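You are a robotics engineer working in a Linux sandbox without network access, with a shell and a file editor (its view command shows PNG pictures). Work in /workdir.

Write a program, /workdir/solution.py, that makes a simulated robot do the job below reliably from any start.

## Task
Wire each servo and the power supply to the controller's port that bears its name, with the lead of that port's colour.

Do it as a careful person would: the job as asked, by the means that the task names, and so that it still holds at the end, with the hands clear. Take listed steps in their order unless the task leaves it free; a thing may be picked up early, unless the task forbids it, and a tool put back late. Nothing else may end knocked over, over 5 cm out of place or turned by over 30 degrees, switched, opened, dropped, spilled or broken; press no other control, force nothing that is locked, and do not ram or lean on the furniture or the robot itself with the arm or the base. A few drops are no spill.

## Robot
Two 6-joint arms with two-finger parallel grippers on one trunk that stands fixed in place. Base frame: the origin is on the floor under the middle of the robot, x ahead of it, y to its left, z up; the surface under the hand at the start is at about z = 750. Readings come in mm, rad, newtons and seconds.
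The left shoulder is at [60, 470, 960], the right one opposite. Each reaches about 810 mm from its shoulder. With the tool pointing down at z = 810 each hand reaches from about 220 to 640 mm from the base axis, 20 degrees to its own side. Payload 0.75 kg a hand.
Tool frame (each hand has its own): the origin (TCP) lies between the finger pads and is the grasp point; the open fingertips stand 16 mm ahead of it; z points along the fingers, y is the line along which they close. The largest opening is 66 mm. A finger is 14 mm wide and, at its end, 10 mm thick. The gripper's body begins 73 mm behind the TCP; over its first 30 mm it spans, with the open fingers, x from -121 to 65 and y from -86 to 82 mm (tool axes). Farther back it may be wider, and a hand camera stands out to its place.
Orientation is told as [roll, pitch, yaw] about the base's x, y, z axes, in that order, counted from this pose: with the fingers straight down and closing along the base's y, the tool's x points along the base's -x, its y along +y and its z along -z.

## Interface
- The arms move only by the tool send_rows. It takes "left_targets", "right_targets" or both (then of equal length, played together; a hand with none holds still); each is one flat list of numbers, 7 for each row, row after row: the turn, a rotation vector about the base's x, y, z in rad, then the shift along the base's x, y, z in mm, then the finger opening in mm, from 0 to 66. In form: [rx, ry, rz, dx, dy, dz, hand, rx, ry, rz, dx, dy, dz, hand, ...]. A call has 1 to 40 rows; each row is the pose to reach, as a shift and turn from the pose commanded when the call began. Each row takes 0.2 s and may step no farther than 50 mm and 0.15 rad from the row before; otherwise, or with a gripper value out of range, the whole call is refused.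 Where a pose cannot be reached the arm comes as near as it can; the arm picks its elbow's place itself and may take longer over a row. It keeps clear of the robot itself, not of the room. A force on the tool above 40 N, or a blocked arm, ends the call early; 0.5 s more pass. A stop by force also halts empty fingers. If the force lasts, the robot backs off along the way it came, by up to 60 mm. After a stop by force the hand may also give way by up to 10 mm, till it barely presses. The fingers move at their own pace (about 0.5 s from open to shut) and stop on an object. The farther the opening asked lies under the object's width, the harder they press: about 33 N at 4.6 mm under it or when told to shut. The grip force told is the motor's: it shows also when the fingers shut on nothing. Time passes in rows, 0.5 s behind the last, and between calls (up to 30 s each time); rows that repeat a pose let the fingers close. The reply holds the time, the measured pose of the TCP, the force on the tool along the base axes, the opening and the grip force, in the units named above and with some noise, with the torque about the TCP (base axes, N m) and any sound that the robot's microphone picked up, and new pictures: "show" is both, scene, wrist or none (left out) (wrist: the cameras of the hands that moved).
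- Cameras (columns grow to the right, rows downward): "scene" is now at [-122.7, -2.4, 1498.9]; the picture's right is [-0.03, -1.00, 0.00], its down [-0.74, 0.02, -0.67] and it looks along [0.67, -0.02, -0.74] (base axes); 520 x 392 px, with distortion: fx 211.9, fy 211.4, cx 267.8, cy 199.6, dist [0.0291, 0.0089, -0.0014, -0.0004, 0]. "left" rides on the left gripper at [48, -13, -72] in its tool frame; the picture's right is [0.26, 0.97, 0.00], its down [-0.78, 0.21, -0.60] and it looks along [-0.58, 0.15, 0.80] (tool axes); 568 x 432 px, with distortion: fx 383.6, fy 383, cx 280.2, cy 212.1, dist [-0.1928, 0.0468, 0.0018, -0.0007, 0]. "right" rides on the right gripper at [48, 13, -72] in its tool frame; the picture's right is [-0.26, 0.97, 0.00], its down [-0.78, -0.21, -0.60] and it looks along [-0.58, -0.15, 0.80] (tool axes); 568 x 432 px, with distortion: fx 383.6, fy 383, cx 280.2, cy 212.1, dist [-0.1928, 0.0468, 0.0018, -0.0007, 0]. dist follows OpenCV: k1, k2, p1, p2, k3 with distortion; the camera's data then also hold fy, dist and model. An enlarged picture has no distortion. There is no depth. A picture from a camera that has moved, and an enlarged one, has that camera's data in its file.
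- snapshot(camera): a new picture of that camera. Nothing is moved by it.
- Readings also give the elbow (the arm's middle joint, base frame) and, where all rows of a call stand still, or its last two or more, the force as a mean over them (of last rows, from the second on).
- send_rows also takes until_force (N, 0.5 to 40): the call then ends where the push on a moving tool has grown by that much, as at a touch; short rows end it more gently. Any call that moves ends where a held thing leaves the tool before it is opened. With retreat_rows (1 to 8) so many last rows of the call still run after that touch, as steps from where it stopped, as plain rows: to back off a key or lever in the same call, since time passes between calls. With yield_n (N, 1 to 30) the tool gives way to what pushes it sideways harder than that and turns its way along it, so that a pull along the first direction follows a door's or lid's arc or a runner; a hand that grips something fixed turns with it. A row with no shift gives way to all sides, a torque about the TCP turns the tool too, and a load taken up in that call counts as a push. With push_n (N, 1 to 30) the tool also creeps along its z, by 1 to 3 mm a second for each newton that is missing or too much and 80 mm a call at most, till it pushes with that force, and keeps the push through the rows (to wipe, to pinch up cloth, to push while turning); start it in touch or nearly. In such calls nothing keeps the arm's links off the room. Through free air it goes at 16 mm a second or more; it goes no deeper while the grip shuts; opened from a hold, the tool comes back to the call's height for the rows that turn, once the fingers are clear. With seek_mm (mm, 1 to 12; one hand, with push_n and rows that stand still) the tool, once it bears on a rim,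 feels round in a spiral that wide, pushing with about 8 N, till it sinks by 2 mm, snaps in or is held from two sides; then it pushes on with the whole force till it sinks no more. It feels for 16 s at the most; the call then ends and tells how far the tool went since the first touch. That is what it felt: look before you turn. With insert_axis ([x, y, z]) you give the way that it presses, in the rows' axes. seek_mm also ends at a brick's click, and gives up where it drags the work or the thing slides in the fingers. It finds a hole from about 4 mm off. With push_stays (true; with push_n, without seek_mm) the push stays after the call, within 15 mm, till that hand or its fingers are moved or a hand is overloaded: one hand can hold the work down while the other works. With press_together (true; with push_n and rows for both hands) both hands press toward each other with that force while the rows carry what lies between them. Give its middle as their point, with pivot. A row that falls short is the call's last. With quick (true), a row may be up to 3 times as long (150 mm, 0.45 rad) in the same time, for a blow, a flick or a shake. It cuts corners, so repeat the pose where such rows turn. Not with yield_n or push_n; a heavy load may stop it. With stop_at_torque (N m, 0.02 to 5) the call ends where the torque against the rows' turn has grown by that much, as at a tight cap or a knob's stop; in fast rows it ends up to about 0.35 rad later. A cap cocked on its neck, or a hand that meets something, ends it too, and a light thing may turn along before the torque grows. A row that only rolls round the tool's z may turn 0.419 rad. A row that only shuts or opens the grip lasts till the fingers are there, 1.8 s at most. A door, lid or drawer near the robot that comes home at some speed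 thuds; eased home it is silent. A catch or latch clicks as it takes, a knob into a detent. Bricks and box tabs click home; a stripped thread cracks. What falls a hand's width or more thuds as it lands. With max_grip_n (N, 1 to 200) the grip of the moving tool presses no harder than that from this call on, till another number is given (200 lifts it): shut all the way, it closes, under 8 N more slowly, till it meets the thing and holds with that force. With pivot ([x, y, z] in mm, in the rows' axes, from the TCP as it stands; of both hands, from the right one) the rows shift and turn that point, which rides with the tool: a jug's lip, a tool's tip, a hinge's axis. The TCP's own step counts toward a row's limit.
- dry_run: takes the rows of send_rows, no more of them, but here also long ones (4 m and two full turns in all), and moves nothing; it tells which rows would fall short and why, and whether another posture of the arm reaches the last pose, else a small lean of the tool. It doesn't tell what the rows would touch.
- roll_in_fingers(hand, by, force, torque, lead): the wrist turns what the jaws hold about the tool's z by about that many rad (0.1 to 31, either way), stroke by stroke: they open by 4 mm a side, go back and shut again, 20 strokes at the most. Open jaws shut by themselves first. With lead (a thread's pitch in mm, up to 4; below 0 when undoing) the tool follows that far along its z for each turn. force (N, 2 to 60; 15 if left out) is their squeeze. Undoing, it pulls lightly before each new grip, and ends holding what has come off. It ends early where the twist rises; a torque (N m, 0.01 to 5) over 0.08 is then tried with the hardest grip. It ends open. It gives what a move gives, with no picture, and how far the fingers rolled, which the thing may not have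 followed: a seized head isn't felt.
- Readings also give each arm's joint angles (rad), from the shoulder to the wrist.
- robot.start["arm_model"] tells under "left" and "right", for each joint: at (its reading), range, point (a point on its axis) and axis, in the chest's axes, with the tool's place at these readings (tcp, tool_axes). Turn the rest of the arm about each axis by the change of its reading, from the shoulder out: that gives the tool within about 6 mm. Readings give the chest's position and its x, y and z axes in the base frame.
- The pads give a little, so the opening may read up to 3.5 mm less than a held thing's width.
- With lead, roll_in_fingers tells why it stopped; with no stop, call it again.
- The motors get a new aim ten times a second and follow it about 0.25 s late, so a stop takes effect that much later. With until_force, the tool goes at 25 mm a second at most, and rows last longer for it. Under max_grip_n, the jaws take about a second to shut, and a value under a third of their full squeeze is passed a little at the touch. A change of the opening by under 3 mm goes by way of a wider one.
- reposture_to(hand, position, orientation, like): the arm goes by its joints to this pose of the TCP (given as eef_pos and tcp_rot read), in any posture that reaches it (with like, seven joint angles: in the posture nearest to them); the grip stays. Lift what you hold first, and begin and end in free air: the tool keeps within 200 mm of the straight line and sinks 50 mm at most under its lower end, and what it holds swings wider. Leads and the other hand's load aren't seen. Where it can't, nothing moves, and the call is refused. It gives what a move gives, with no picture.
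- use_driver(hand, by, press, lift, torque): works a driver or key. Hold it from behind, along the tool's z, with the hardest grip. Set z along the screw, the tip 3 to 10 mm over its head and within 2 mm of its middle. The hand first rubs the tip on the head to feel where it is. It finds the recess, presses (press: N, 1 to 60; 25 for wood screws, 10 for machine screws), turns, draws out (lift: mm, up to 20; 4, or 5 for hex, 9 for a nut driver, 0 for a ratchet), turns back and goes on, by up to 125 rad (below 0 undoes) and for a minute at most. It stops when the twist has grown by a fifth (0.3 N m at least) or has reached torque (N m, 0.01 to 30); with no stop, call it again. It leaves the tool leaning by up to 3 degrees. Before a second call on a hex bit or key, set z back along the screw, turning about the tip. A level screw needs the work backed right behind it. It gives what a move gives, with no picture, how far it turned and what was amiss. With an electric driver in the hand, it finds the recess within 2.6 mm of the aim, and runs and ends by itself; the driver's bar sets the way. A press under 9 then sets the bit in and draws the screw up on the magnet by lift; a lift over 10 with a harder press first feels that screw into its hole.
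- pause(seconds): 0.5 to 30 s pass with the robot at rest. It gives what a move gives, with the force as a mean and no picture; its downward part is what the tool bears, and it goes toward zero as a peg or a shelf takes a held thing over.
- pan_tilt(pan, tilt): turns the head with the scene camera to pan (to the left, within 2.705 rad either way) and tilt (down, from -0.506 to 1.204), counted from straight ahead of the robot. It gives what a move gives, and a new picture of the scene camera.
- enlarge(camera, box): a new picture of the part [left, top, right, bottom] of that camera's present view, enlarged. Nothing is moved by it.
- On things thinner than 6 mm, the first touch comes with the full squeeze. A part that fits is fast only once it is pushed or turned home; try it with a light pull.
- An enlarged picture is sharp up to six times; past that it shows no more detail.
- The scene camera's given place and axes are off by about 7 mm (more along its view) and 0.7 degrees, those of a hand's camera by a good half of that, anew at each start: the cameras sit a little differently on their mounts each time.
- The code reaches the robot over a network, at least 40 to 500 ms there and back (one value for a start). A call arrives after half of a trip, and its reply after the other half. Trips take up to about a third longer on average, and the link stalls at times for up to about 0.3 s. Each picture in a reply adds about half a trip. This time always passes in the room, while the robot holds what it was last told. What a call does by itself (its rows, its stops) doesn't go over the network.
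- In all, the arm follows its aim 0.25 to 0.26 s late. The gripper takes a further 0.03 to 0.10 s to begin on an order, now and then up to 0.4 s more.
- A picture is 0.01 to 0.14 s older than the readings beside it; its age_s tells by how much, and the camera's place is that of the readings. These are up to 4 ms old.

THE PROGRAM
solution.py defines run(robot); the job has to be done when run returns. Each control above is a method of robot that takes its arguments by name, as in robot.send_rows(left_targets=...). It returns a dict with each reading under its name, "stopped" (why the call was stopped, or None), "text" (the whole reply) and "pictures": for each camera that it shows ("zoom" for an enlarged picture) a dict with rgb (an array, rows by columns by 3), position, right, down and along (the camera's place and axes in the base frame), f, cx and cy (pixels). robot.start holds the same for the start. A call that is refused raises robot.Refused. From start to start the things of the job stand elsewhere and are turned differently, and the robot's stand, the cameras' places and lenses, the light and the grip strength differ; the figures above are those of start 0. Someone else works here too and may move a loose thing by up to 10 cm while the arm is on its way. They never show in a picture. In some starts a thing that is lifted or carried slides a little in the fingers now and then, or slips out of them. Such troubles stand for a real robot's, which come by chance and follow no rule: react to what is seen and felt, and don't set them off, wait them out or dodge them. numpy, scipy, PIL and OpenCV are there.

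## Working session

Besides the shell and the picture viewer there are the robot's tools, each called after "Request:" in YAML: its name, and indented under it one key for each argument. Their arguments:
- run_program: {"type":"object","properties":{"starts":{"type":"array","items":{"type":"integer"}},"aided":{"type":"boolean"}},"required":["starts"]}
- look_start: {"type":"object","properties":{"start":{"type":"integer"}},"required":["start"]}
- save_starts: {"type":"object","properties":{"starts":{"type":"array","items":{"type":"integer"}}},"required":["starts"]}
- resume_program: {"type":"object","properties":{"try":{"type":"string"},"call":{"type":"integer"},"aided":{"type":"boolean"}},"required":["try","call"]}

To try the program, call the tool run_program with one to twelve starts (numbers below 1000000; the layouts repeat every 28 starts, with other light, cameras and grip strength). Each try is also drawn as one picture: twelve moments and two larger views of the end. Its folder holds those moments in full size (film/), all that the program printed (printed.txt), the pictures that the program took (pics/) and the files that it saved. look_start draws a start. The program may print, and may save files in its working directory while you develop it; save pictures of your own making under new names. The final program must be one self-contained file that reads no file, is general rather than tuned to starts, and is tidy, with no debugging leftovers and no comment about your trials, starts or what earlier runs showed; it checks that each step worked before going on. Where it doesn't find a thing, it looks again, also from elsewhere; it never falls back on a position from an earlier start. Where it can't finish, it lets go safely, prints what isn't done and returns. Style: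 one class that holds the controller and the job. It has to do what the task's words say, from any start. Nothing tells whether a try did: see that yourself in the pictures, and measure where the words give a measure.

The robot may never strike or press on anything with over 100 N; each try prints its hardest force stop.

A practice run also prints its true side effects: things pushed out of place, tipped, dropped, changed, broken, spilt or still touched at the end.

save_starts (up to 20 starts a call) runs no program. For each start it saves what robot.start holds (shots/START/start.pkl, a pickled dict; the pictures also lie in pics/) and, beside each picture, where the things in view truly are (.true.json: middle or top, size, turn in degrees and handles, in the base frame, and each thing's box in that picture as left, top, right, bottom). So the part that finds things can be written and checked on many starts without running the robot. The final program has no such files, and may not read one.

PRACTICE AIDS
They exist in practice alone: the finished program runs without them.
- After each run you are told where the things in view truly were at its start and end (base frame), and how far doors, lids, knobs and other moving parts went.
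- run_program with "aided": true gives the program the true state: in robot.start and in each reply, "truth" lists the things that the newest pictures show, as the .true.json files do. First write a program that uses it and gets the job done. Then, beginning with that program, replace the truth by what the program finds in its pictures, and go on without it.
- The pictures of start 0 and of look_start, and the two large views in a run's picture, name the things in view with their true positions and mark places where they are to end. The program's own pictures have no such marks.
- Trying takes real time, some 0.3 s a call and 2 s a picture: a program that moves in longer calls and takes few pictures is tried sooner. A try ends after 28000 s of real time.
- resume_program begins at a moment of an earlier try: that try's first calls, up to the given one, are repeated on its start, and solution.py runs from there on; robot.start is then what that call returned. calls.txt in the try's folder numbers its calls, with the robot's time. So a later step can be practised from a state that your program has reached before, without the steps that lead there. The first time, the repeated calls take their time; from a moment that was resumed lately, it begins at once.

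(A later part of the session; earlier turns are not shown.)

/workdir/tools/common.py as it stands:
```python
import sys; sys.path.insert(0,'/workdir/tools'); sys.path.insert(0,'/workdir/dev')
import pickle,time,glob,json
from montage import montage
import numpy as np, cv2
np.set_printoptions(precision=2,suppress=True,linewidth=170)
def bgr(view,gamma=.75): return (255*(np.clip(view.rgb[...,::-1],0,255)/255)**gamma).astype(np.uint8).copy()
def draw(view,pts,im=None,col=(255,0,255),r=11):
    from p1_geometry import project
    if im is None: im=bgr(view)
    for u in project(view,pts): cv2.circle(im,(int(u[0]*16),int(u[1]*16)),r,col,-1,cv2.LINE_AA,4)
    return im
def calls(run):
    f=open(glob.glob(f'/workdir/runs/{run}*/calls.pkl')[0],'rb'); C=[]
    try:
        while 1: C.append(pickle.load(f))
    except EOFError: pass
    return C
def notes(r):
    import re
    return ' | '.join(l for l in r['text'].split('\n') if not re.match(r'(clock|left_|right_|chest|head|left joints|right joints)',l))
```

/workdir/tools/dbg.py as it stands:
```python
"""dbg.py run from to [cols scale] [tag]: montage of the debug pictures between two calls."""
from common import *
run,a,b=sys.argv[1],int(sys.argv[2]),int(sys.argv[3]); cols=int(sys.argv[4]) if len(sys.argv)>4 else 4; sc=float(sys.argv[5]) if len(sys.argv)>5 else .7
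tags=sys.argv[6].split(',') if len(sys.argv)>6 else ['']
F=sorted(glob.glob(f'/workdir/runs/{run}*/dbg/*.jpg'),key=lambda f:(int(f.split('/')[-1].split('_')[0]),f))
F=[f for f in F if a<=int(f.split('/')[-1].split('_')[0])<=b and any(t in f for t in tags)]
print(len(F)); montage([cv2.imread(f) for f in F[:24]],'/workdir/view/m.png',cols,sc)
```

Request:
run_program:
  starts: [4200,4201,4203,4205,4208,4209,4210,4212,4214,4217,4221,4222]

```text
start 4200: the program ran to its end; ended at 1575 s after 1029 calls; force stops 1, the hardest at 40 N; side effects: none; picture: runs/018_start4200/film.png
truly, at the start (base frame, mm): green lead middle [318.0, -58.0, 753.0]; green plug middle [324.0, 176.0, 756.0], turned -1.0 degrees; green plug middle [313.0, -292.0, 756.0], turned 179.0 degrees; red lead middle [379.0, -30.0, 753.0]; red plug middle [370.0, 204.0, 756.0], turned 2.0 degrees; red plug middle [387.0, -265.0, 756.0], turned -178.0 degrees; yellow lead middle [265.0, 65.0, 754.0]; yellow plug middle [289.0, 278.0, 756.0], turned -41.0 degrees; yellow plug middle [288.0, -161.0, 756.0], turned 168.0 degrees; blue lead middle [287.0, 61.0, 753.0]; blue plug middle [334.0, 290.0, 756.0], turned -14.0 degrees; blue plug middle [244.0, -169.0, 756.0], turned 170.0 degrees; small canvas panel middle [633.0, -238.0, 755.0], turned -92.0 degrees; small canvas panel middle [635.0, -235.0, 752.0], turned -88.0 degrees; fat round brush middle [620.0, -15.0, 754.0], turned -1.0 degrees; liner brush middle [615.0, 50.0, 753.0], turned 3.0 degrees
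truly, at the end (base frame, mm): green lead middle [299.0, -49.0, 771.0]; green plug middle [408.0, 73.0, 796.0], turned -90.0 degrees; green plug middle [408.0, -165.0, 796.0], turned -90.0 degrees; red lead middle [302.0, 157.0, 772.0]; red plug middle [409.0, 285.0, 796.0], turned -90.0 degrees; red plug middle [409.0, 31.0, 796.0], turned -90.0 degrees; yellow lead middle [303.0, -135.0, 770.0]; yellow plug middle [408.0, -10.0, 796.0], turned -93.0 degrees; yellow plug middle [408.0, -270.0, 796.0], turned -90.0 degrees; blue lead middle [297.0, 58.0, 773.0]; blue plug middle [408.0, 175.0, 796.0], turned -90.0 degrees; blue plug middle [408.0, -53.0, 796.0], turned -90.0 degrees
truly, parts that move: black turntable turns from 0 (shut) to 360 (open) degrees: -0 at the start, -0 to -0 on the way, -0 at the end
the hand did not get where it was sent; looking again
the hand did not get where it was sent; looking again
the hand did not get where it was sent; looking again
the hand did not get where it was sent; looking again
the hand did not get where it was sent; looking again
the hand did not get where it was sent; looking again
All leads are plugged in.
steps 21 failed 6 short: [-0.2, 0.3, -0.2, -0.2, -0.4, -0.0, -0.2, 0.1]

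start 4201: the program ran to its end; ended at 2964 s after 2222 calls; force stops 0; side effects: rig blue lead a on the floor; picture: runs/018_start4201/film.png
truly, at the start (base frame, mm): green lead middle [431.0, 21.0, 754.0]; green plug middle [426.0, 251.0, 756.0], turned 14.0 degrees; green plug middle [430.0, -210.0, 756.0], turned -174.0 degrees; red lead middle [474.0, 151.0, 753.0]; red plug middle [474.0, 386.0, 756.0], turned 0.0 degrees; red plug middle [475.0, -83.0, 756.0], turned -180.0 degrees; yellow lead middle [404.0, 134.0, 753.0]; yellow plug middle [399.0, 368.0, 756.0], turned 1.0 degrees; yellow plug middle [407.0, -100.0, 756.0], turned -179.0 degrees; blue lead middle [433.0, 24.0, 753.0]; blue plug middle [351.0, 241.0, 756.0], turned 21.0 degrees; blue plug middle [485.0, -203.0, 756.0], turned -166.0 degrees
truly, at the end (base frame, mm): green lead middle [346.0, -243.0, 714.0]; green plug middle [413.0, -172.0, 762.0], turned -141.0 degrees; red lead middle [459.0, 626.0, 753.0]; red plug middle [450.0, 860.0, 756.0], turned 3.0 degrees; red plug middle [463.0, 391.0, 756.0], turned 180.0 degrees; yellow lead middle [404.0, -93.0, 770.0]; yellow plug middle [508.0, 39.0, 796.0], turned -90.0 degrees; yellow plug middle [508.0, -220.0, 796.0], turned -90.0 degrees
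truly, parts that move: top drawer cabinet drawer slides from 0 (shut) to 455 (open) mm: 0 at the start, 0 to 0 on the way, 0 at the end; black turntable turns from 0 (shut) to 360 (open) degrees: -0 at the start, -0 to -0 on the way, -0 at the end
the fingers did not shut on the green cable alone; looking again
the fingers did not shut on the green cable alone; looking again
the fingers did not shut on the green cable alone; looking again
Not done: the blue lead at its port, the red lead at its port, the green lead at its port, the green lead at its device, the blue lead at its device, the red lead at its device
steps 40 failed 3 short: [None, -0.3, None, None, None, 0.3, None, None]

start 4203: the program ran to its end; ended at 1105 s after 600 calls; force stops 0; side effects: rig blue lead a on the floor; rig blue lead b on the floor; picture: runs/018_start4203/film.png
truly, at the start (base frame, mm): green lead middle [456.0, -17.0, 753.0]; green plug middle [447.0, 217.0, 756.0], turned 2.0 degrees; green plug middle [464.0, -251.0, 756.0], turned -178.0 degrees; red lead middle [475.0, 72.0, 753.0]; red plug middle [466.0, 307.0, 756.0], turned 2.0 degrees; red plug middle [481.0, -162.0, 756.0], turned -180.0 degrees; yellow lead middle [498.0, -71.0, 753.0]; yellow plug middle [494.0, 163.0, 756.0], turned 0.0 degrees; yellow plug middle [497.0, -306.0, 756.0], turned 178.0 degrees; blue lead middle [408.0, -134.0, 753.0]; blue plug middle [360.0, 95.0, 756.0], turned 12.0 degrees; blue plug middle [456.0, -364.0, 756.0], turned -168.0 degrees
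truly, at the end (base frame, mm): green lead middle [399.0, -94.0, 770.0]; green plug middle [508.0, 23.0, 796.0], turned -90.0 degrees; green plug middle [508.0, -215.0, 796.0], turned -90.0 degrees; red lead middle [402.0, 104.0, 771.0]; red plug middle [509.0, 235.0, 796.0], turned -90.0 degrees; red plug middle [509.0, -19.0, 796.0], turned -89.0 degrees; yellow lead middle [403.0, -192.0, 771.0]; yellow plug middle [508.0, -61.0, 796.0], turned -90.0 degrees; yellow plug middle [508.0, -320.0, 796.0], turned -91.0 degrees
truly, parts that move: top drawer cabinet drawer slides from 0 (shut) to 455 (open) mm: 0 at the start, 0 to 0 on the way, 0 at the end; black turntable turns from 0 (shut) to 360 (open) degrees: -0 at the start, -0 to -0 on the way, -0 at the end
a plug slipped out of the fingers; looking again
Not done: the blue lead at its port, the blue lead at its device
steps 13 failed 1 short: [None, -0.2, -0.2, -0.4, None, 0.1, -0.1, 0.0]

start 4205: the program ran to its end; ended at 1129 s after 669 calls; force stops 0; side effects: none; picture: runs/018_start4205/film.png
truly, at the start (base frame, mm): green lead middle [416.0, -125.0, 753.0]; green plug middle [396.0, 108.0, 756.0], turned 5.0 degrees; green plug middle [436.0, -359.0, 756.0], turned -175.0 degrees; red lead middle [443.0, 18.0, 753.0]; red plug middle [441.0, 253.0, 756.0], turned 0.0 degrees; red plug middle [444.0, -217.0, 756.0], turned -180.0 degrees; yellow lead middle [343.0, 31.0, 753.0]; yellow plug middle [326.0, 265.0, 756.0], turned 4.0 degrees; yellow plug middle [360.0, -203.0, 756.0], turned -176.0 degrees; blue lead middle [299.0, -140.0, 753.0]; blue plug middle [301.0, 94.0, 756.0], turned -1.0 degrees; blue plug middle [296.0, -375.0, 756.0], turned 179.0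 degrees; liner brush middle [665.0, 0.0, 753.0], turned 3.0 degrees; flat brush middle [670.0, 65.0, 754.0], turned -2.0 degrees
truly, at the end (base frame, mm): green lead middle [359.0, -72.0, 771.0]; green plug middle [458.0, 24.0, 796.0], turned -95.0 degrees; green plug middle [458.0, -214.0, 796.0], turned -92.0 degrees; red lead middle [352.0, 116.0, 777.0]; red plug middle [459.0, 235.0, 796.0], turned 90.0 degrees; red plug middle [459.0, -19.0, 796.0], turned 90.0 degrees; yellow lead middle [353.0, -193.0, 771.0]; yellow plug middle [458.0, -61.0, 796.0], turned -90.0 degrees; yellow plug middle [458.0, -320.0, 796.0], turned -90.0 degrees; blue lead middle [348.0, 7.0, 771.0]; blue plug middle [458.0, 125.0, 796.0], turned -90.0 degrees; blue plug middle [458.0, -103.0, 796.0], turned -90.0 degrees
truly, parts that move: top drawer cabinet drawer slides from 0 (shut) to 455 (open) mm: 0 at the start, 0 to 0 on the way, 0 at the end; black turntable turns from 0 (shut) to 360 (open) degrees: -0 at the start, -0 to -0 on the way, -0 at the end
All leads are plugged in.
steps 14 failed 0 short: [-0.5, -0.3, -0.4, 0.2, -0.4, -0.6, -0.1, -0.3]

start 4208: the program ran to its end; ended at 2251 s after 1191 calls; force stops 2, the hardest at 49 N; side effects: rig yellow lead a on the floor; rig yellow lead b on the floor; rig blue lead a on the floor; rig blue lead b on the floor; picture: runs/018_start4208/film.png
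truly, at the start (base frame, mm): green lead middle [449.0, -91.0, 753.0]; green plug middle [450.0, 144.0, 756.0], turned 1.0 degrees; green plug middle [455.0, -324.0, 756.0], turned -171.0 degrees; red lead middle [470.0, -5.0, 753.0]; red plug middle [477.0, 230.0, 756.0], turned -2.0 degrees; red plug middle [466.0, -240.0, 756.0], turned 180.0 degrees; yellow lead middle [371.0, 67.0, 754.0]; yellow plug middle [371.0, 301.0, 756.0], turned 0.0 degrees; yellow plug middle [385.0, -167.0, 756.0], turned -177.0 degrees; blue lead middle [388.0, -7.0, 757.0]; blue plug middle [502.0, 189.0, 762.0], turned -51.0 degrees; blue plug middle [355.0, -233.0, 756.0], turned -173.0 degrees; small canvas panel middle [733.0, -288.0, 755.0], turned -92.0 degrees; small canvas panel middle [735.0, -285.0, 752.0], turned -88.0 degrees
truly, at the end (base frame, mm): green lead middle [413.0, -67.0, 769.0]; green plug middle [508.0, 23.0, 796.0], turned -92.0 degrees; green plug middle [508.0, -215.0, 796.0], turned -90.0 degrees; red lead middle [402.0, 106.0, 771.0]; red plug middle [509.0, 235.0, 796.0], turned -90.0 degrees; red plug middle [509.0, -19.0, 795.0], turned -90.0 degrees
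truly, parts that move: top drawer cabinet drawer slides from 0 (shut) to 455 (open) mm: 0 at the start, 0 to 0 on the way, 0 at the end; black turntable turns from 0 (shut) to 360 (open) degrees: -0 at the start, -0 to -0 on the way, -0 at the end
the hand did not get where it was sent; looking again
the hand did not get where it was sent; looking again
the green plug did not go in; looking again
Not done: the blue lead at its port, the yellow lead at its port, the blue lead at its device, the yellow lead at its device
steps 26 failed 3 short: [None, None, 0.1, -0.3, None, -0.3, None, -0.1]

start 4209: the program ran to its end; ended at 1298 s after 741 calls; force stops 0; side effects: none; picture: runs/018_start4209/film.png
truly, at the start (base frame, mm): green lead middle [460.0, 75.0, 753.0]; green plug middle [423.0, 307.0, 756.0], turned 9.0 degrees; green plug middle [492.0, -156.0, 756.0], turned -180.0 degrees; red lead middle [482.0, 168.0, 753.0]; red plug middle [492.0, 403.0, 756.0], turned -3.0 degrees; red plug middle [466.0, -66.0, 757.0], turned 169.0 degrees; yellow lead middle [406.0, 254.0, 753.0]; yellow plug middle [408.0, 488.0, 756.0], turned -1.0 degrees; yellow plug middle [408.0, 19.0, 756.0], turned -180.0 degrees; blue lead middle [381.0, 26.0, 753.0]; blue plug middle [359.0, 259.0, 756.0], turned 5.0 degrees; blue plug middle [403.0, -208.0, 756.0], turned -175.0 degrees
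truly, at the end (base frame, mm): green lead middle [399.0, 57.0, 770.0]; green plug middle [508.0, 173.0, 796.0], turned -90.0 degrees; green plug middle [508.0, -65.0, 796.0], turned -90.0 degrees; red lead middle [402.0, 255.0, 773.0]; red plug middle [509.0, 385.0, 797.0], turned -90.0 degrees; red plug middle [509.0, 131.0, 796.0], turned -90.0 degrees; yellow lead middle [403.0, -43.0, 771.0]; yellow plug middle [508.0, 89.0, 796.0], turned -90.0 degrees; yellow plug middle [508.0, -170.0, 796.0], turned -90.0 degrees; blue lead middle [398.0, 158.0, 772.0]; blue plug middle [508.0, 275.0, 797.0], turned -90.0 degrees; blue plug middle [508.0, 47.0, 796.0], turned -90.0 degrees
truly, parts that move: top drawer cabinet drawer slides from 0 (shut) to 455 (open) mm: 0 at the start, 0 to 0 on the way, 0 at the end; black turntable turns from 0 (shut) to 360 (open) degrees: -0 at the start, -0 to -0 on the way, -0 at the end
All leads are plugged in.
steps 16 failed 0 short: [-0.1, -0.1, -0.2, -0.1, -0.3, -0.1, -0.1, -0.0]

start 4210: the program ran to its end; ended at 1739 s after 1003 calls; force stops 0; side effects: none; picture: runs/018_start4210/film.png
truly, at the start (base frame, mm): green lead middle [441.0, -33.0, 754.0]; green plug middle [435.0, 185.0, 756.0], turned 25.0 degrees; green plug middle [418.0, -255.0, 756.0], turned -166.0 degrees; red lead middle [475.0, 29.0, 753.0]; red plug middle [480.0, 263.0, 756.0], turned -1.0 degrees; red plug middle [469.0, -206.0, 756.0], turned 179.0 degrees; yellow lead middle [434.0, -48.0, 754.0]; yellow plug middle [400.0, 184.0, 756.0], turned 7.0 degrees; yellow plug middle [463.0, -281.0, 756.0], turned -175.0 degrees; blue lead middle [341.0, 9.0, 753.0]; blue plug middle [341.0, 244.0, 756.0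], turned 0.0 degrees; blue plug middle [340.0, -225.0, 756.0], turned 180.0 degrees
truly, at the end (base frame, mm): green lead middle [399.0, -45.0, 771.0]; green plug middle [508.0, 73.0, 796.0], turned -90.0 degrees; green plug middle [508.0, -165.0, 796.0], turned -90.0 degrees; red lead middle [402.0, 154.0, 773.0]; red plug middle [509.0, 285.0, 796.0], turned -90.0 degrees; red plug middle [509.0, 31.0, 796.0], turned -90.0 degrees; yellow lead middle [403.0, -137.0, 770.0]; yellow plug middle [508.0, -11.0, 796.0], turned -90.0 degrees; yellow plug middle [508.0, -270.0, 796.0], turned -90.0 degrees; blue lead middle [398.0, 57.0, 771.0]; blue plug middle [508.0, 175.0, 796.0], turned -90.0 degrees; blue plug middle [508.0, -53.0, 796.0], turned -90.0 degrees
truly, parts that move: top drawer cabinet drawer slides from 0 (shut) to 455 (open) mm: 0 at the start, 0 to 0 on the way, 0 at the end; black turntable turns from 0 (shut) to 360 (open) degrees: -0 at the start, -0 to -0 on the way, -0 at the end
the fingers did not shut squarely on the yellow plug; looking again
the fingers did not shut squarely on the yellow plug; looking again
All leads are plugged in.
steps 18 failed 2 short: [-0.2, -0.0, -0.3, -0.3, -0.5, -0.4, 0.3, 0.3]

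start 4212: the program ran to its end; ended at 1577 s after 915 calls; force stops 1, the hardest at 40 N; side effects: rig blue lead a on the floor; rig blue lead b on the floor; picture: runs/018_start4212/film.png
truly, at the start (base frame, mm): green lead middle [443.0, -170.0, 753.0]; green plug middle [447.0, 65.0, 756.0], turned 1.0 degrees; green plug middle [438.0, -404.0, 756.0], turned 179.0 degrees; red lead middle [482.0, 9.0, 753.0]; red plug middle [477.0, 244.0, 756.0], turned 1.0 degrees; red plug middle [487.0, -226.0, 756.0], turned -179.0 degrees; yellow lead middle [438.0, -61.0, 754.0]; yellow plug middle [422.0, 171.0, 756.0], turned -7.0 degrees; yellow plug middle [472.0, -291.0, 756.0], turned -180.0 degrees; blue lead middle [356.0, -125.0, 753.0]; blue plug middle [356.0, 109.0, 756.0], turned 0.0 degrees; blue plug middle [357.0, -360.0, 756.0], turned -180.0 degrees
truly, at the end (base frame, mm): green lead middle [399.0, -148.0, 771.0]; green plug middle [508.0, -27.0, 796.0], turned -90.0 degrees; green plug middle [508.0, -265.0, 796.0], turned -90.0 degrees; red lead middle [402.0, 55.0, 772.0]; red plug middle [509.0, 185.0, 796.0], turned -90.0 degrees; red plug middle [509.0, -69.0, 796.0], turned -90.0 degrees; yellow lead middle [402.0, -239.0, 771.0]; yellow plug middle [507.0, -111.0, 797.0], turned -90.0 degrees; yellow plug middle [508.0, -370.0, 796.0], turned -90.0 degrees
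truly, parts that move: top drawer cabinet drawer slides from 0 (shut) to 455 (open) mm: 0 at the start, 0 to 0 on the way, 0 at the end; black turntable turns from 0 (shut) to 360 (open) degrees: -0 at the start, -0 to -0 on the way, -0 at the end
Not done: the blue lead at its port, the blue lead at its device
steps 21 failed 0 short: [None, 0.3, -0.2, -0.1, None, -0.2, -0.2, -0.1]

start 4214: the program ran to its end; ended at 6191 s after 20035 calls; force stops 0; side effects: none; picture: runs/018_start4214/film.png
truly, at the start (base frame, mm): green lead middle [361.0, 9.0, 753.0]; green plug middle [344.0, 242.0, 756.0], turned 5.0 degrees; green plug middle [368.0, -226.0, 756.0], turned -179.0 degrees; red lead middle [369.0, 170.0, 754.0]; red plug middle [362.0, 402.0, 756.0], turned 11.0 degrees; red plug middle [331.0, -61.0, 757.0], turned 164.0 degrees; yellow lead middle [341.0, 86.0, 753.0]; yellow plug middle [341.0, 319.0, 756.0], turned -8.0 degrees; yellow plug middle [357.0, -148.0, 756.0], turned -178.0 degrees; blue lead middle [297.0, 161.0, 753.0]; blue plug middle [321.0, 394.0, 756.0], turned -6.0 degrees; blue plug middle [273.0, -72.0, 756.0], turned 174.0 degrees; small canvas panel middle [633.0, -138.0, 755.0], turned -92.0 degrees; small canvas panel middle [635.0, -135.0, 752.0], turned -88.0 degrees; fat round brush middle [620.0, 85.0, 754.0], turned -1.0 degrees; liner brush middle [615.0, 150.0, 753.0], turned 3.0 degrees
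truly, at the end (base frame, mm): green lead middle [323.0, 528.0, 753.0]; green plug middle [321.0, 762.0, 756.0], turned 2.0 degrees; green plug middle [326.0, 293.0, 756.0], turned -179.0 degrees; red lead middle [264.0, 812.0, 753.0]; red plug middle [279.0, 620.0, 756.0], turned -133.0 degrees; yellow lead middle [302.0, -38.0, 771.0]; yellow plug middle [408.0, 88.0, 796.0], turned -90.0 degrees; yellow plug middle [408.0, -170.0, 796.0], turned -90.0 degrees; blue lead middle [187.0, 695.0, 736.0]; blue plug middle [304.0, 529.0, 756.0], turned -135.0 degrees
truly, parts that move: black turntable turns from 0 (shut) to 360 (open) degrees: -0 at the start, -0 to -0 on the way, -0 at the end
the fingers did not shut on the red cable alone; looking again
the hand did not get where it was sent; looking again
the hand did not get where it was sent; looking again
the hand did not get where it was sent
the hand did not get where it was sent; looking again
the hand did not get where it was sent; looking again
the hand did not get where it was sent; looking again
there is no place to lay the green plug; looking again
there is no place to lay the green plug
the hand did not get where it was sent; looking again
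the hand did not get where it was sent; looking again
the hand did not get where it was sent; looking again
the hand did not get where it was sent; looking again
the hand did not get where it was sent; looking again
the hand did not get where it was sent; looking again
the hand did not get where it was sent; looking again
the hand did not get where it was sent; looking again
the hand did not get where it was sent; looking again
the hand did not get where it was sent; looking again
the blue plug is not where it was; looking again
the hand did not get where it was sent; looking again
Not done: the blue lead at its port, the red lead at its port, the green lead at its port, the green lead at its device, the red lead at its device, the blue lead at its device
steps 40 failed 19 short: [None, -0.2, None, None, -0.0, None, None, None]

start 4217: the program ran to its end; ended at 1300 s after 769 calls; force stops 2, the hardest at 40 N; side effects: none; picture: runs/018_start4217/film.png
truly, at the start (base frame, mm): green lead middle [380.0, -80.0, 754.0]; green plug middle [348.0, 151.0, 757.0], turned 15.0 degrees; green plug middle [390.0, -314.0, 756.0], turned -178.0 degrees; red lead middle [431.0, -50.0, 753.0]; red plug middle [436.0, 185.0, 756.0], turned -1.0 degrees; red plug middle [426.0, -284.0, 756.0], turned 179.0 degrees; yellow lead middle [384.0, 99.0, 753.0]; yellow plug middle [444.0, 324.0, 756.0], turned -12.0 degrees; yellow plug middle [363.0, -128.0, 756.0], turned -171.0 degrees; blue lead middle [321.0, -147.0, 753.0]; blue plug middle [301.0, 87.0, 756.0], turned 5.0 degrees; blue plug middle [344.0, -381.0, 756.0], turned -175.0 degrees; liner brush middle [665.0, 0.0, 753.0], turned 3.0 degrees; flat brush middle [670.0, 65.0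, 754.0], turned -2.0 degrees; fat round brush middle [670.0, -65.0, 754.0], turned -1.0 degrees
truly, at the end (base frame, mm): green lead middle [349.0, -96.0, 771.0]; green plug middle [458.0, 23.0, 796.0], turned -90.0 degrees; green plug middle [458.0, -215.0, 796.0], turned -90.0 degrees; red lead middle [352.0, 104.0, 773.0]; red plug middle [459.0, 235.0, 797.0], turned -90.0 degrees; red plug middle [459.0, -19.0, 796.0], turned -90.0 degrees; yellow lead middle [353.0, -187.0, 770.0]; yellow plug middle [458.0, -61.0, 796.0], turned -90.0 degrees; yellow plug middle [458.0, -320.0, 796.0], turned -90.0 degrees; blue lead middle [348.0, 8.0, 771.0]; blue plug middle [458.0, 125.0, 796.0], turned -90.0 degrees; blue plug middle [458.0, -103.0, 796.0], turned -90.0 degrees
truly, parts that move: top drawer cabinet drawer slides from 0 (shut) to 455 (open) mm: 0 at the start, 0 to 0 on the way, 0 at the end; black turntable turns from 0 (shut) to 360 (open) degrees: -0 at the start, -0 to -0 on the way, -0 at the end
the hand did not get where it was sent; looking again
All leads are plugged in.
steps 17 failed 1 short: [-0.0, -0.1, -0.1, 0.0, 0.2, -0.2, 0.1, -0.1]

start 4221: the program ran to its end; ended at 2196 s after 1111 calls; force stops 0; side effects: rig blue lead a on the floor; rig blue lead b on the floor; picture: runs/018_start4221/film.png
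truly, at the start (base frame, mm): green lead middle [423.0, -116.0, 753.0]; green plug middle [448.0, 117.0, 756.0], turned -6.0 degrees; green plug middle [398.0, -350.0, 756.0], turned 174.0 degrees; red lead middle [492.0, -35.0, 754.0]; red plug middle [495.0, 199.0, 756.0], turned 3.0 degrees; red plug middle [482.0, -269.0, 756.0], turned 179.0 degrees; yellow lead middle [479.0, 51.0, 754.0]; yellow plug middle [473.0, 283.0, 756.0], turned 1.0 degrees; yellow plug middle [543.0, -165.0, 765.0], turned -144.0 degrees; blue lead middle [383.0, -9.0, 753.0]; blue plug middle [380.0, 224.0, 756.0], turned 3.0 degrees; blue plug middle [338.0, -236.0, 756.0], turned 156.0 degrees; small canvas panel middle [733.0, -288.0, 755.0], turned -92.0 degrees; small canvas panel middle [735.0, -285.0, 752.0], turned -88.0 degrees
truly, at the end (base frame, mm): green lead middle [408.0, -74.0, 770.0]; green plug middle [508.0, 24.0, 795.0], turned -93.0 degrees; green plug middle [508.0, -215.0, 796.0], turned -91.0 degrees; red lead middle [402.0, 105.0, 771.0]; red plug middle [508.0, 235.0, 796.0], turned -90.0 degrees; red plug middle [509.0, -19.0, 796.0], turned -90.0 degrees; yellow lead middle [404.0, -194.0, 770.0]; yellow plug middle [508.0, -61.0, 796.0], turned -90.0 degrees; yellow plug middle [508.0, -320.0, 796.0], turned -90.0 degrees
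truly, parts that move: top drawer cabinet drawer slides from 0 (shut) to 455 (open) mm: 0 at the start, 0 to 0 on the way, 0 at the end; black turntable turns from 0 (shut) to 360 (open) degrees: -0 at the start, -0 to -0 on the way, -0 at the end
Not done: the blue lead at its port, the blue lead at its device
steps 26 failed 0 short: [None, -0.1, -0.0, 0.7, -0.2, None, 0.1, -0.0]

start 4222: the program ran to its end; ended at 1400 s after 625 calls; force stops 0; side effects: none; picture: runs/018_start4222/film.png
truly, at the start (base frame, mm): green lead middle [365.0, 41.0, 753.0]; green plug middle [346.0, 274.0, 756.0], turned 5.0 degrees; green plug middle [391.0, -192.0, 756.0], turned -173.0 degrees; red lead middle [379.0, 104.0, 753.0]; red plug middle [383.0, 339.0, 756.0], turned -2.0 degrees; red plug middle [347.0, -127.0, 757.0], turned 160.0 degrees; yellow lead middle [303.0, 204.0, 753.0]; yellow plug middle [307.0, 439.0, 756.0], turned -1.0 degrees; yellow plug middle [299.0, -30.0, 756.0], turned 179.0 degrees; blue lead middle [268.0, 101.0, 753.0]; blue plug middle [269.0, 335.0, 756.0], turned 0.0 degrees; blue plug middle [267.0, -134.0, 756.0], turned 180.0 degrees; flat brush middle [620.0, 165.0, 754.0], turned -2.0 degrees; liner brush middle [615.0, 100.0, 753.0], turned 3.0 degrees
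truly, at the end (base frame, mm): green lead middle [299.0, 6.0, 770.0]; green plug middle [408.0, 123.0, 796.0], turned -90.0 degrees; green plug middle [408.0, -115.0, 796.0], turned -90.0 degrees; red lead middle [302.0, 204.0, 772.0]; red plug middle [409.0, 335.0, 796.0], turned -90.0 degrees; red plug middle [409.0, 81.0, 796.0], turned -90.0 degrees; yellow lead middle [303.0, -93.0, 771.0]; yellow plug middle [408.0, 39.0, 796.0], turned -90.0 degrees; yellow plug middle [408.0, -220.0, 796.0], turned -90.0 degrees; blue lead middle [298.0, 107.0, 772.0]; blue plug middle [408.0, 225.0, 796.0], turned -90.0 degrees; blue plug middle [408.0, -3.0, 796.0], turned -90.0 degrees
truly, parts that move: black turntable turns from 0 (shut) to 360 (open) degrees: -0 at the start, -0 to -0 on the way, -0 at the end
All leads are plugged in.
steps 13 failed 0 short: [-0.2, -0.0, -0.2, -0.2, 0.0, -0.3, -0.2, -0.1]
```

```bash
cd /workdir; python3 tools/sum.py 018_start4203 018_start4212 | cut -c1-220; cd tools; python3 dbg.py 018_start4203 0 330 2 0.55 survey
```

```text
== 018_start4203 Not done: the blue lead at its port, the blue lead at its device steps 13 failed 1 short: [None, -0.2, -0.2, -0.4, None, 0.1, -0.1, 0.0]
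[55] move L g-76,258>63 (0,0,0,1) 3.5 lay[-115. 695. 8.5] [ 0. 0. 93.1]
[88] move L b-163,136>165 (11,0,-15,0) 3.6 => move L (11,0,0,1) 3.6 lay[-160. 800. 8.5] [ 0. 0. 85.7]
[128] move L r-57,348>275 (0,0,0,1) 3.8 lay[-70. 860. 8.5] [-0.3 0. 92.9]
[170] conn R y-26,-267>-280 (23,8,45,0,hi) 5.2 => conn R (28,8,45,0,hi) 5.5 [192]!! a plug slipped out of the fingers
[203] conn R y-42,-275>-280 (18,8,0,1) 1.2 snap
[250] conn R y-52,103>-21 (33,0,-15,0) 1.4 snap
[299] move L g-93,229>-175 (22,0,0,1) 4.2 lay[-130. 5. 8.5] [ 0. 0. -27.3]
[334] conn R g-131,2>-175 (18,0,15,0) 0.4 snap
[383] move L b-172,651>165 (0,0,0,1) 3.5 lay[-160. 800. 8.5] [ 0. 0. 88.3]
[416] conn L g-108,238>63 (28,0,0,1) 0.8 => conn L (33,0,0,1) 0.7 snap
[462] move L b-136,334>-63 (22,0,0,1) 4.3 lay[-130. 95. 8.5] [0. 0. 2.9] [487]<heard: thud, thud>
[500] conn L r-62,394>21 (33,0,0,-7) 1.9 snap
[548] conn L r-163,406>275 (18,0,0,1) 0.0 snap
== 018_start4212 Not done: the blue lead at its port, the blue lead at its device steps 21 failed 0 short: [None, 0.3, -0.2, -0.1, None, -0.2, -0.2, -0.1]
[58] move L b-168,200>165 (11,0,0,1) 3.4 lay[-160. 800. 8.5] [ 0. 0. 89.8]
[99] move L r-47,335>275 (11,-8,0,1) 4.0 lay[-70. 905. 8.5] [ 0.3 0. 91.8]
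[140] move L g-77,155>63 (0,0,0,1) 4.0 lay[-115. 695. 8.5] [ 0. 0. 90.2]
[178] conn R y-58,-137>-280 (13,8,0,-3) 1.5 snap
[232] conn R y-131,138>-21 (28,0,-15,0) 0.7 => conn R (28,0,0,1) 0.8 snap
[288] move R g-137,83>-175 (-12,0,15,0) 4.2 lay[-130. 20. 8.5] [ 0. 0. -59.]
[328] conn R g-127,22>-175 (13,0,0,-3) 0.6 snap
[378] conn R g-150,212>63 (33,0,0,1) 1.3 snap
[422] move L b-162,332>-63 (0,0,0,1) 4.5 lay[-145. 140. 8.5] [ 0. 0. -0.8] [445]<heard: thud, thud>
[458] move L r-62,439>21 (22,0,0,1) 4.1 lay[-130. 110. 8.5] [ -0.2 0. -15.6]
[494] move L r-184,526>275 (22,0,0,1) 3.1 lay[-70. 905. 8.5] [-0.1 -0. 95.9]
[528] move L r-89,443>21 (22,0,0,1) 5.1 lay[-130. 95. 8.5] [ 0. -0. -18.2]
[568] move L r-180,512>275 (22,0,0,-3) 4.4 lay[-70. 905. 8.5] [-0.2 0. 93.6]
[605] drag L r-87,485>21 (0,0,0,'pinch') 5.7[-16.5  30.9   0. ] w=2.6
[639] move L r-114,468>21 (22,0,0,1) 7.1 lay[-130. 95. 8.5] [ -0.2 0. -20.2]
[679] drag L r-193,469>275 (15,0,0,'pinch') 4.6[107.2 -24.7   0. ] w=2.6
[710] move L r-75,493>275 (22,0,0,1) 3.1 lay[-70. 905. 8.5] [-0.1 0. 87.3]
[752] drag L r-92,504>21 (0,0,0,'pinch') 8.0[-9.1 33.8  0. ] [763]<stopped in row 1 (left hand): the force on the tool passed its limit a> w=2.5
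[785] move L r-97,473>21 (22,0,0,1) 9.1 lay[-130. 95. 8.5] [ -0.1 0. -25.1]
[820] conn R r-131,93>21 (23,0,15,0) 0.8 snap
[869] conn L r-189,403>275 (18,0,0,1) 0.0 snap
7
```

View /workdir/view/m.png

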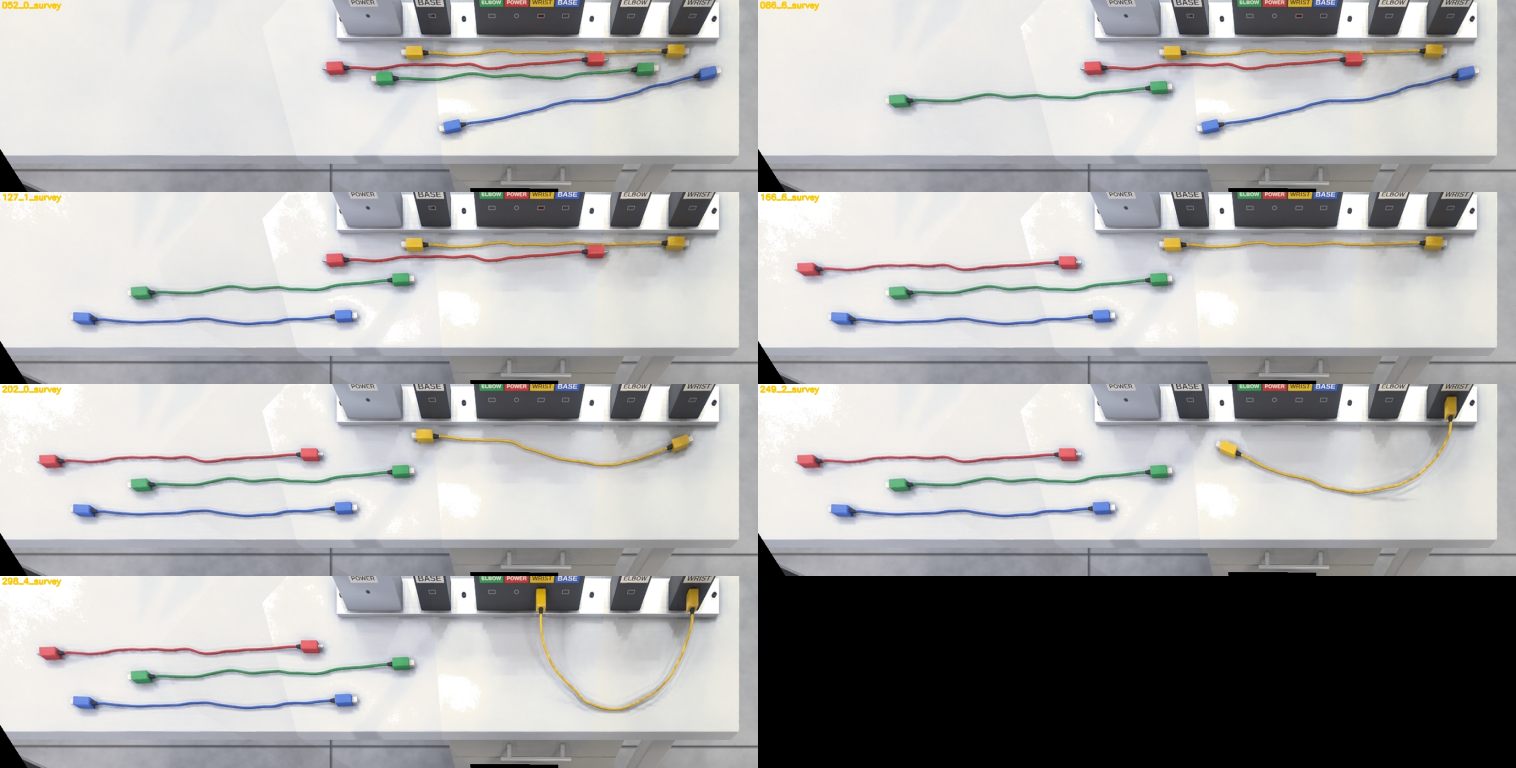

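```bash
cd /workdir/tools; python3 dbg.py 018_start4203 330 600 2 0.55 survey; cp ../view/m.png ../view/m2.png; python3 dbg.py 018_start4212 285 560 2 0.55 survey
```

```text
7
7
```

View /workdir/view/m2.png

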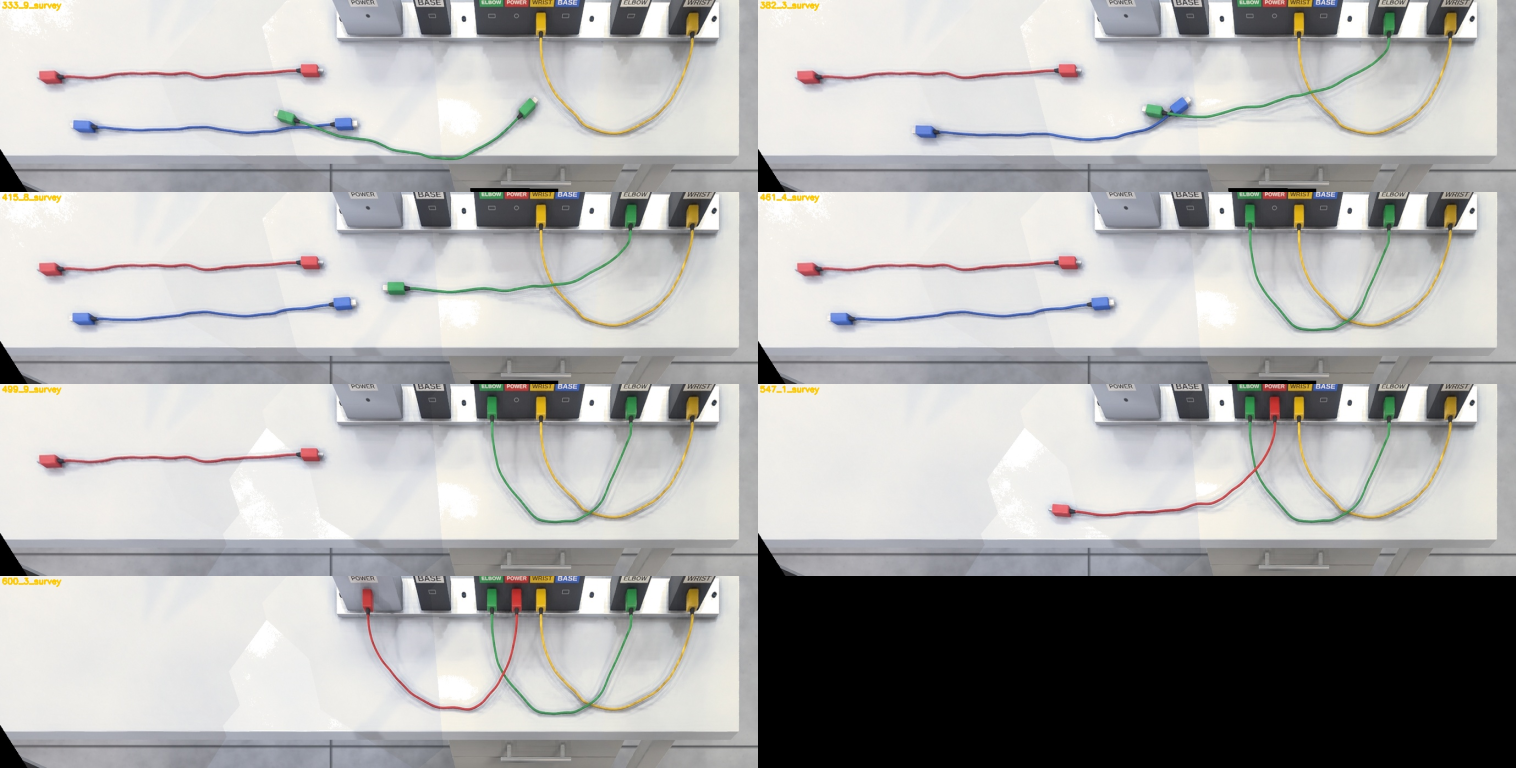

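View /workdir/view/m.png

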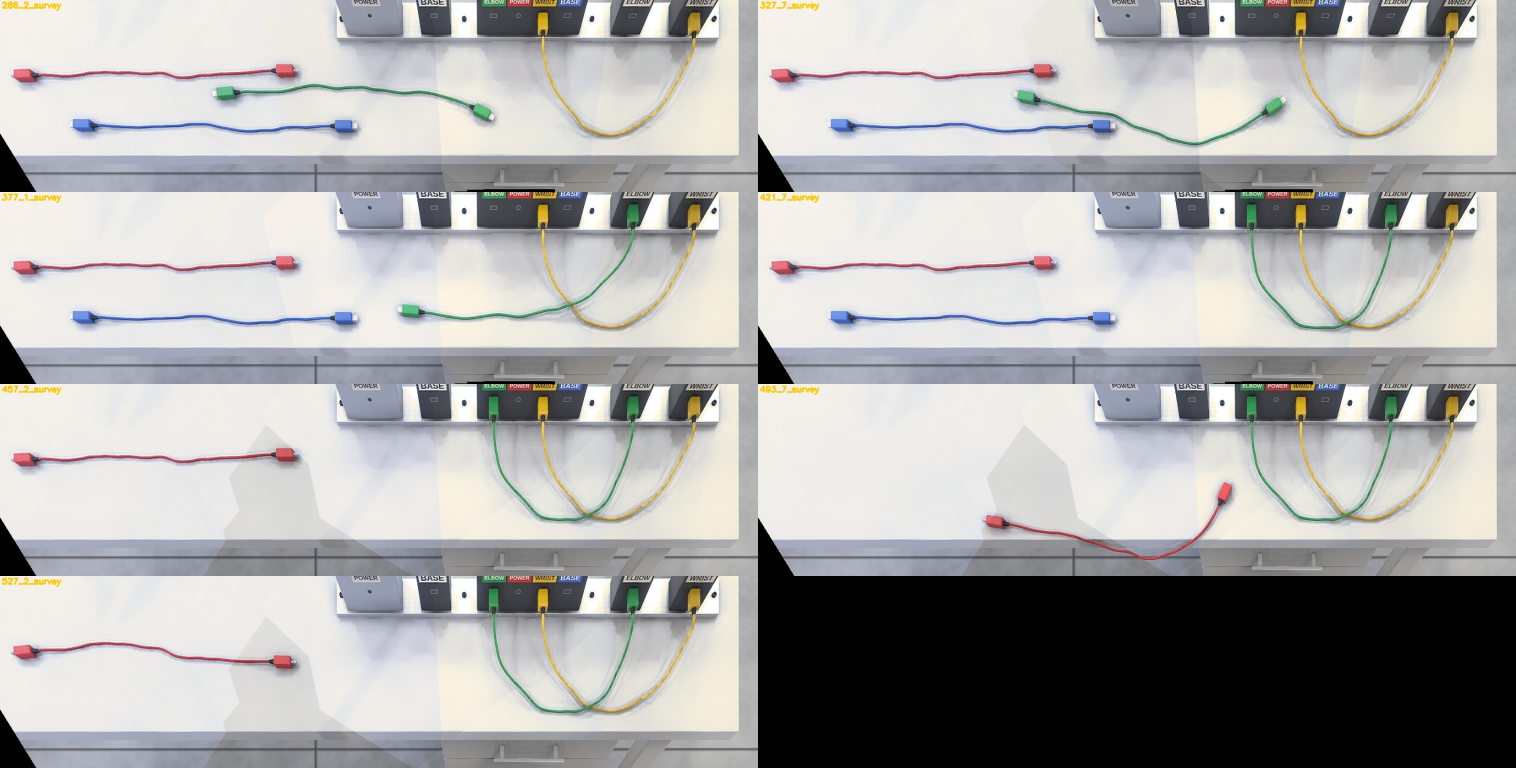

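```bash
cd /workdir && python3 tools/sum.py 018_start4200 018_start4201 018_start4214 | cut -c1-190 | awk 'NR<=36 || (NR>63 && NR<85)'
```

```text
== 018_start4200 All leads are plugged in. steps 21 failed 6 short: [-0.2, 0.3, -0.2, -0.2, -0.4, -0.0, -0.2, 0.1]
[55] move L b-89,281>165 (11,0,0,1) 3.2 lay[-115. 800. 8.5] [ 0. 0. 90.6]
[88] move L g-100,167>63 (0,0,0,1,hi) 4.3 => drag L (0,0,0,'pinch') 4.7[ 25. -76.   0.] w=2.5
[130] move L g-75,92>63 (0,0,0,1) 3.5 lay[-160. 695. 8.5] [ 0. 0. 92.3]
[166] move L r-53,195>275 (22,-8,-15,0) 4.4 => move L (22,0,-15,0) 4.0 lay[-70. 905. 8.5] [-0.1 0. 92. ]
[202] conn R y-131,-78>-280 (13,0,15,0) 0.8 snap
[247] conn L y-131,138>-21 (23,0,-15,0) 0.6 => conn L (18,8,-15,0) 2.9 snap
[375] move L b-109,574>165 (0,0,0,1) 3.7 lay[-115. 800. 8.5] [ 0. 0. 86.]
[411] move L g-93,229>-175 (0,0,0,1) 4.5 lay[-130. 20. 8.5] [ 0. 0. -24.3]
[448] conn R g-132,21>-175 (18,0,15,0) 0.7 snap
[492] conn L g-184,207>63 (18,8,0,1) 0.8 snap
[536] conn L b-121,329>-63 (33,0,0,1) 1.0 [558]<left hand out of reach, approached as far as the arm can: row 10 (row > [558]!! the hand did not get where it was sent lay[-115. 350. 8.5] [ 0
[583] conn L b-115,349>-63 (33,0,-15,0) 1.9 [600]<left hand out of reach, approached as far as the arm can: row 5 (row 5> [600]!! the hand did not get where it was sent lay[-100. 365. 8.5] [
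[619] conn L b-100,364>-63 (33,0,0,1) 1.8 => conn L (33,0,-15,0) 1.9 [643]<left hand out of reach, approached as far as the arm can: row 5 (row 5> [643]!! the hand did not get where it was s
[662] conn L b-86,364>-63 (33,0,0,1) 2.9 [680]<left hand out of reach, approached as far as the arm can: row 4 (row 4> [680]!! the hand did not get where it was sent lay[-115. 485. 8.5] [ 0.
[700] conn L b-114,482>-63 (33,0,0,1) 1.5 [717]<left hand out of reach, approached as far as the arm can: row 5 (row 5> [717]!! the hand did not get where it was sent lay[-115. 500. 8.5] [ 0
[755] conn L b-115,499>-63 (33,0,0,1) 1.7 [772]<left hand out of reach, approached as far as the arm can: row 5 (row 5> [772]!! the hand did not get where it was sent lay[-130. 560. 8.5] [ 0
[796] conn L r-64,432>21 (18,0,0,1) 0.0 snap
[839] conn L r-136,413>275 (18,0,0,1) 0.8 snap
[895] conn L b-161,462>-63 (23,-8,-15,0) 2.3 snap [930]<left hand out of reach, approached as far as the arm can: row 2 (row 2>
[947] rese R b-18,-63>-63 (18,0,0,1) 0.0
[981] conn L b-184,311>165 (18,8,0,1) 0.8 => conn L (13,8,0,-3) 1.2 snap
== 018_start4201 Not done: the blue lead at its port, the red lead at its port, the green lead at its port, the green lead at its device, the blue lead at its device, the red lead at its dev
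[57] move L g-97,192>63 (0,0,0,1) 3.5 lay[-115. 695. 8.5] [ 0. 0. 87.3]
[91] move L b-170,270>166 (0,0,30,0) 4.6 lay[-160. 800. 8.5] [ 0. 0. -80.6]
[739] move L r-50,354>275 (0,0,0,1) 4.7 lay[-70. 800. 8.5] [ 0.2 0. 92.5]
[772] conn R y-116,-159>-281 (18,0,0,1) 0.8 snap
[817] conn L y-146,108>-21 (33,0,0,1) 0.4 snap
[861] move L g-94,226>-176 (0,0,0,1) 4.5 => move L (11,0,0,1) 4.4 lay[-130. -115. 8.5] [ 0. 0. -48.3] HIDDEN green
[902] conn R g-133,-118>-176 (18,0,15,0) 0.4 [921]<heard: thud, thud> snap HIDDEN green
[951] drag R g-209,-173>63 (0,0,0,'pinch') 16.2[ 99.7 -46.5   0. ] w=1.9 HIDDEN green
[984] drag R g-197,-222>63 (0,0,0,'pinch') 19.2[ 77.8 -77.8   0. ] w=2.6 HIDDEN green
[1017] drag R g-205,-277>63 (0,0,0,'pinch') 17.6[ 99.7 -46.5   0. ] w=2.7 HIDDEN green
[1059] drag R g-211,-247>63 (0,0,-25,'pinch') 20.6[ 84.3 -70.7  -0. ] => drag R (0,0,-50,'pinch') 21.6[ 77.8 -77.8  -0. ] w=2.5 HIDDEN green
[1093] drag R g-213,-249>63 (0,0,0,'pinch') 21.6[ 90.1 -63.1   0. ] => drag R (0,0,-25,'pinch') 21.4[109.6   9.6   0. ] w=2.7 HIDDEN green
[1130] drag R g-213,-223>63 (0,0,-25,'pinch') 23.7[ 84.3 -70.7   0. ] w=2.4 HIDDEN green
== 018_start4214 Not done: the blue lead at its port, the red lead at its port, the green lead at its port, the green lead at its device, the red lead at its device, the blue lead at its dev
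[56] move L b-102,286>165 (11,0,0,1) 3.4 lay[-160. 800. 8.5] [ 0. 0. 83.9] HIDDEN blue
[92] move L g-79,133>63 (0,0,0,1,hi) 4.2 => drag L (0,0,0,'pinch') 5.0[-77.5 -19.8   0. ] w=2.4 HIDDEN blue
[138] move L g-162,116>63 (0,0,-15,0) 4.0 lay[-115. 695. 8.5] [ 0. 0. 96.7] HIDDEN blue
[176] move L r-61,307>275 (22,0,-15,0,hi) 4.7 => drag L (0,0,0,'pinch') 6.0[-79.9  -4.3   0. ] w=6.0 [206]!! the fingers did not shut on the red cable alone HIDDEN blue
[220] move L r-59,312>275 (22,0,-15,0) 4.0 => move L (33,0,0,-7) 4.3 [233]!! the hand did not get where it was sent HIDDEN blue
[247] move L r-62,311>275 (33,0,-15,0) 5.0 => move L (22,0,-15,0) 5.2 lay[-70. 905. 8.5] [ 0.2 0. 92.7] HIDDEN red HIDDEN blue
[290] conn R y-94,-137>-280 (18,0,0,1) 1.0 snap HIDDEN red HIDDEN blue
[345] move L g-107,556>63 (-12,0,0,1) 3.8 lay[-115. 695. 8.5] [ 0. 0. 91.3] HIDDEN red HIDDEN blue
[381] conn L y-93,134>-21 (18,0,0,1) 0.2 snap HIDDEN red HIDDEN blue
[431] conn L g-79,228>-175 (33,8,0,-3) 2.9 [448]<left hand out of reach, approached as far as the arm can: row 8 (row 8> [448]!! the hand did not get where it was sent lay[ -85. -100. 8.5] [
[542] drag L g-88,200>-175 (0,0,50,'pinch') 5.2[-55.   -0.7   0. ] [544]<left hand out of reach, approached as far as the arm can: row 4 (row 4> [544]!! the hand did not get where it was sen
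[658] drag L g-97,229>-175 (0,0,50,'pinch') 6.8[-30.5  17.1   0. ] [660]<left hand out of reach, approached as far as the arm can: row 2 (row 2> [660]!! the hand did not get where it was sen
[909] move L g-78,156>-175 (0,8,30,0) 8.3 [910]<left hand out of reach, approached as far as the arm can: row 6 (row 6> [911]<left hand out of reach, approached as far as the arm can: row 4 
[1199] move L g-78,156>-175 (0,8,30,0) 9.3 [1200]<left hand out of reach, approached as far as the arm can: row 8 (row 8> [7633]!! there is no place to lay the green plug [13847]!! in recove
[13953] drag L g-102,185>-175 (0,0,50,'pinch') 9.0[15.4 31.4  0. ] [13955]<left hand out of reach, approached as far as the arm can: row 4 (row 4> [13955]!! the hand did not get where it was
[13968] move L g-105,605>63 (0,0,0,1) 3.6 [13970]<left hand out of reach, approached as far as the arm can: row 3 (row 3> [13970]!! the hand did not get where it was sent [13974]<left hand o
[13984] move L g-105,605>63 (0,0,0,-3) 4.9 [13986]<left hand out of reach, approached as far as the arm can: row 3 (row 3> [13986]!! the hand did not get where it was sent [13990]<left hand 
[14269] move L b-160,332>-63 (0,0,-30,0) 5.6 [14271]<left hand out of reach, approached as far as the arm can: row 1 (row 1> [14271]!! the hand did not get where it was sent [14275]<left han
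[14471] drag L b-158,367>-63 (-15,0,25,'pinch') 6.5[20.2 28.6  0. ] => move L (0,0,0,1,hi) 6.2 [14632]<left hand out of reach, approached as far as the arm can: row 2 (row 2> [14638]<left ha
[14775] move L b-98,309>-63 (0,0,0,1) 6.1 [14777]<left hand out of reach, approached as far as the arm can: row 2 (row 2> [14777]!! the hand did not get where it was sent [14781]<left hand o
```

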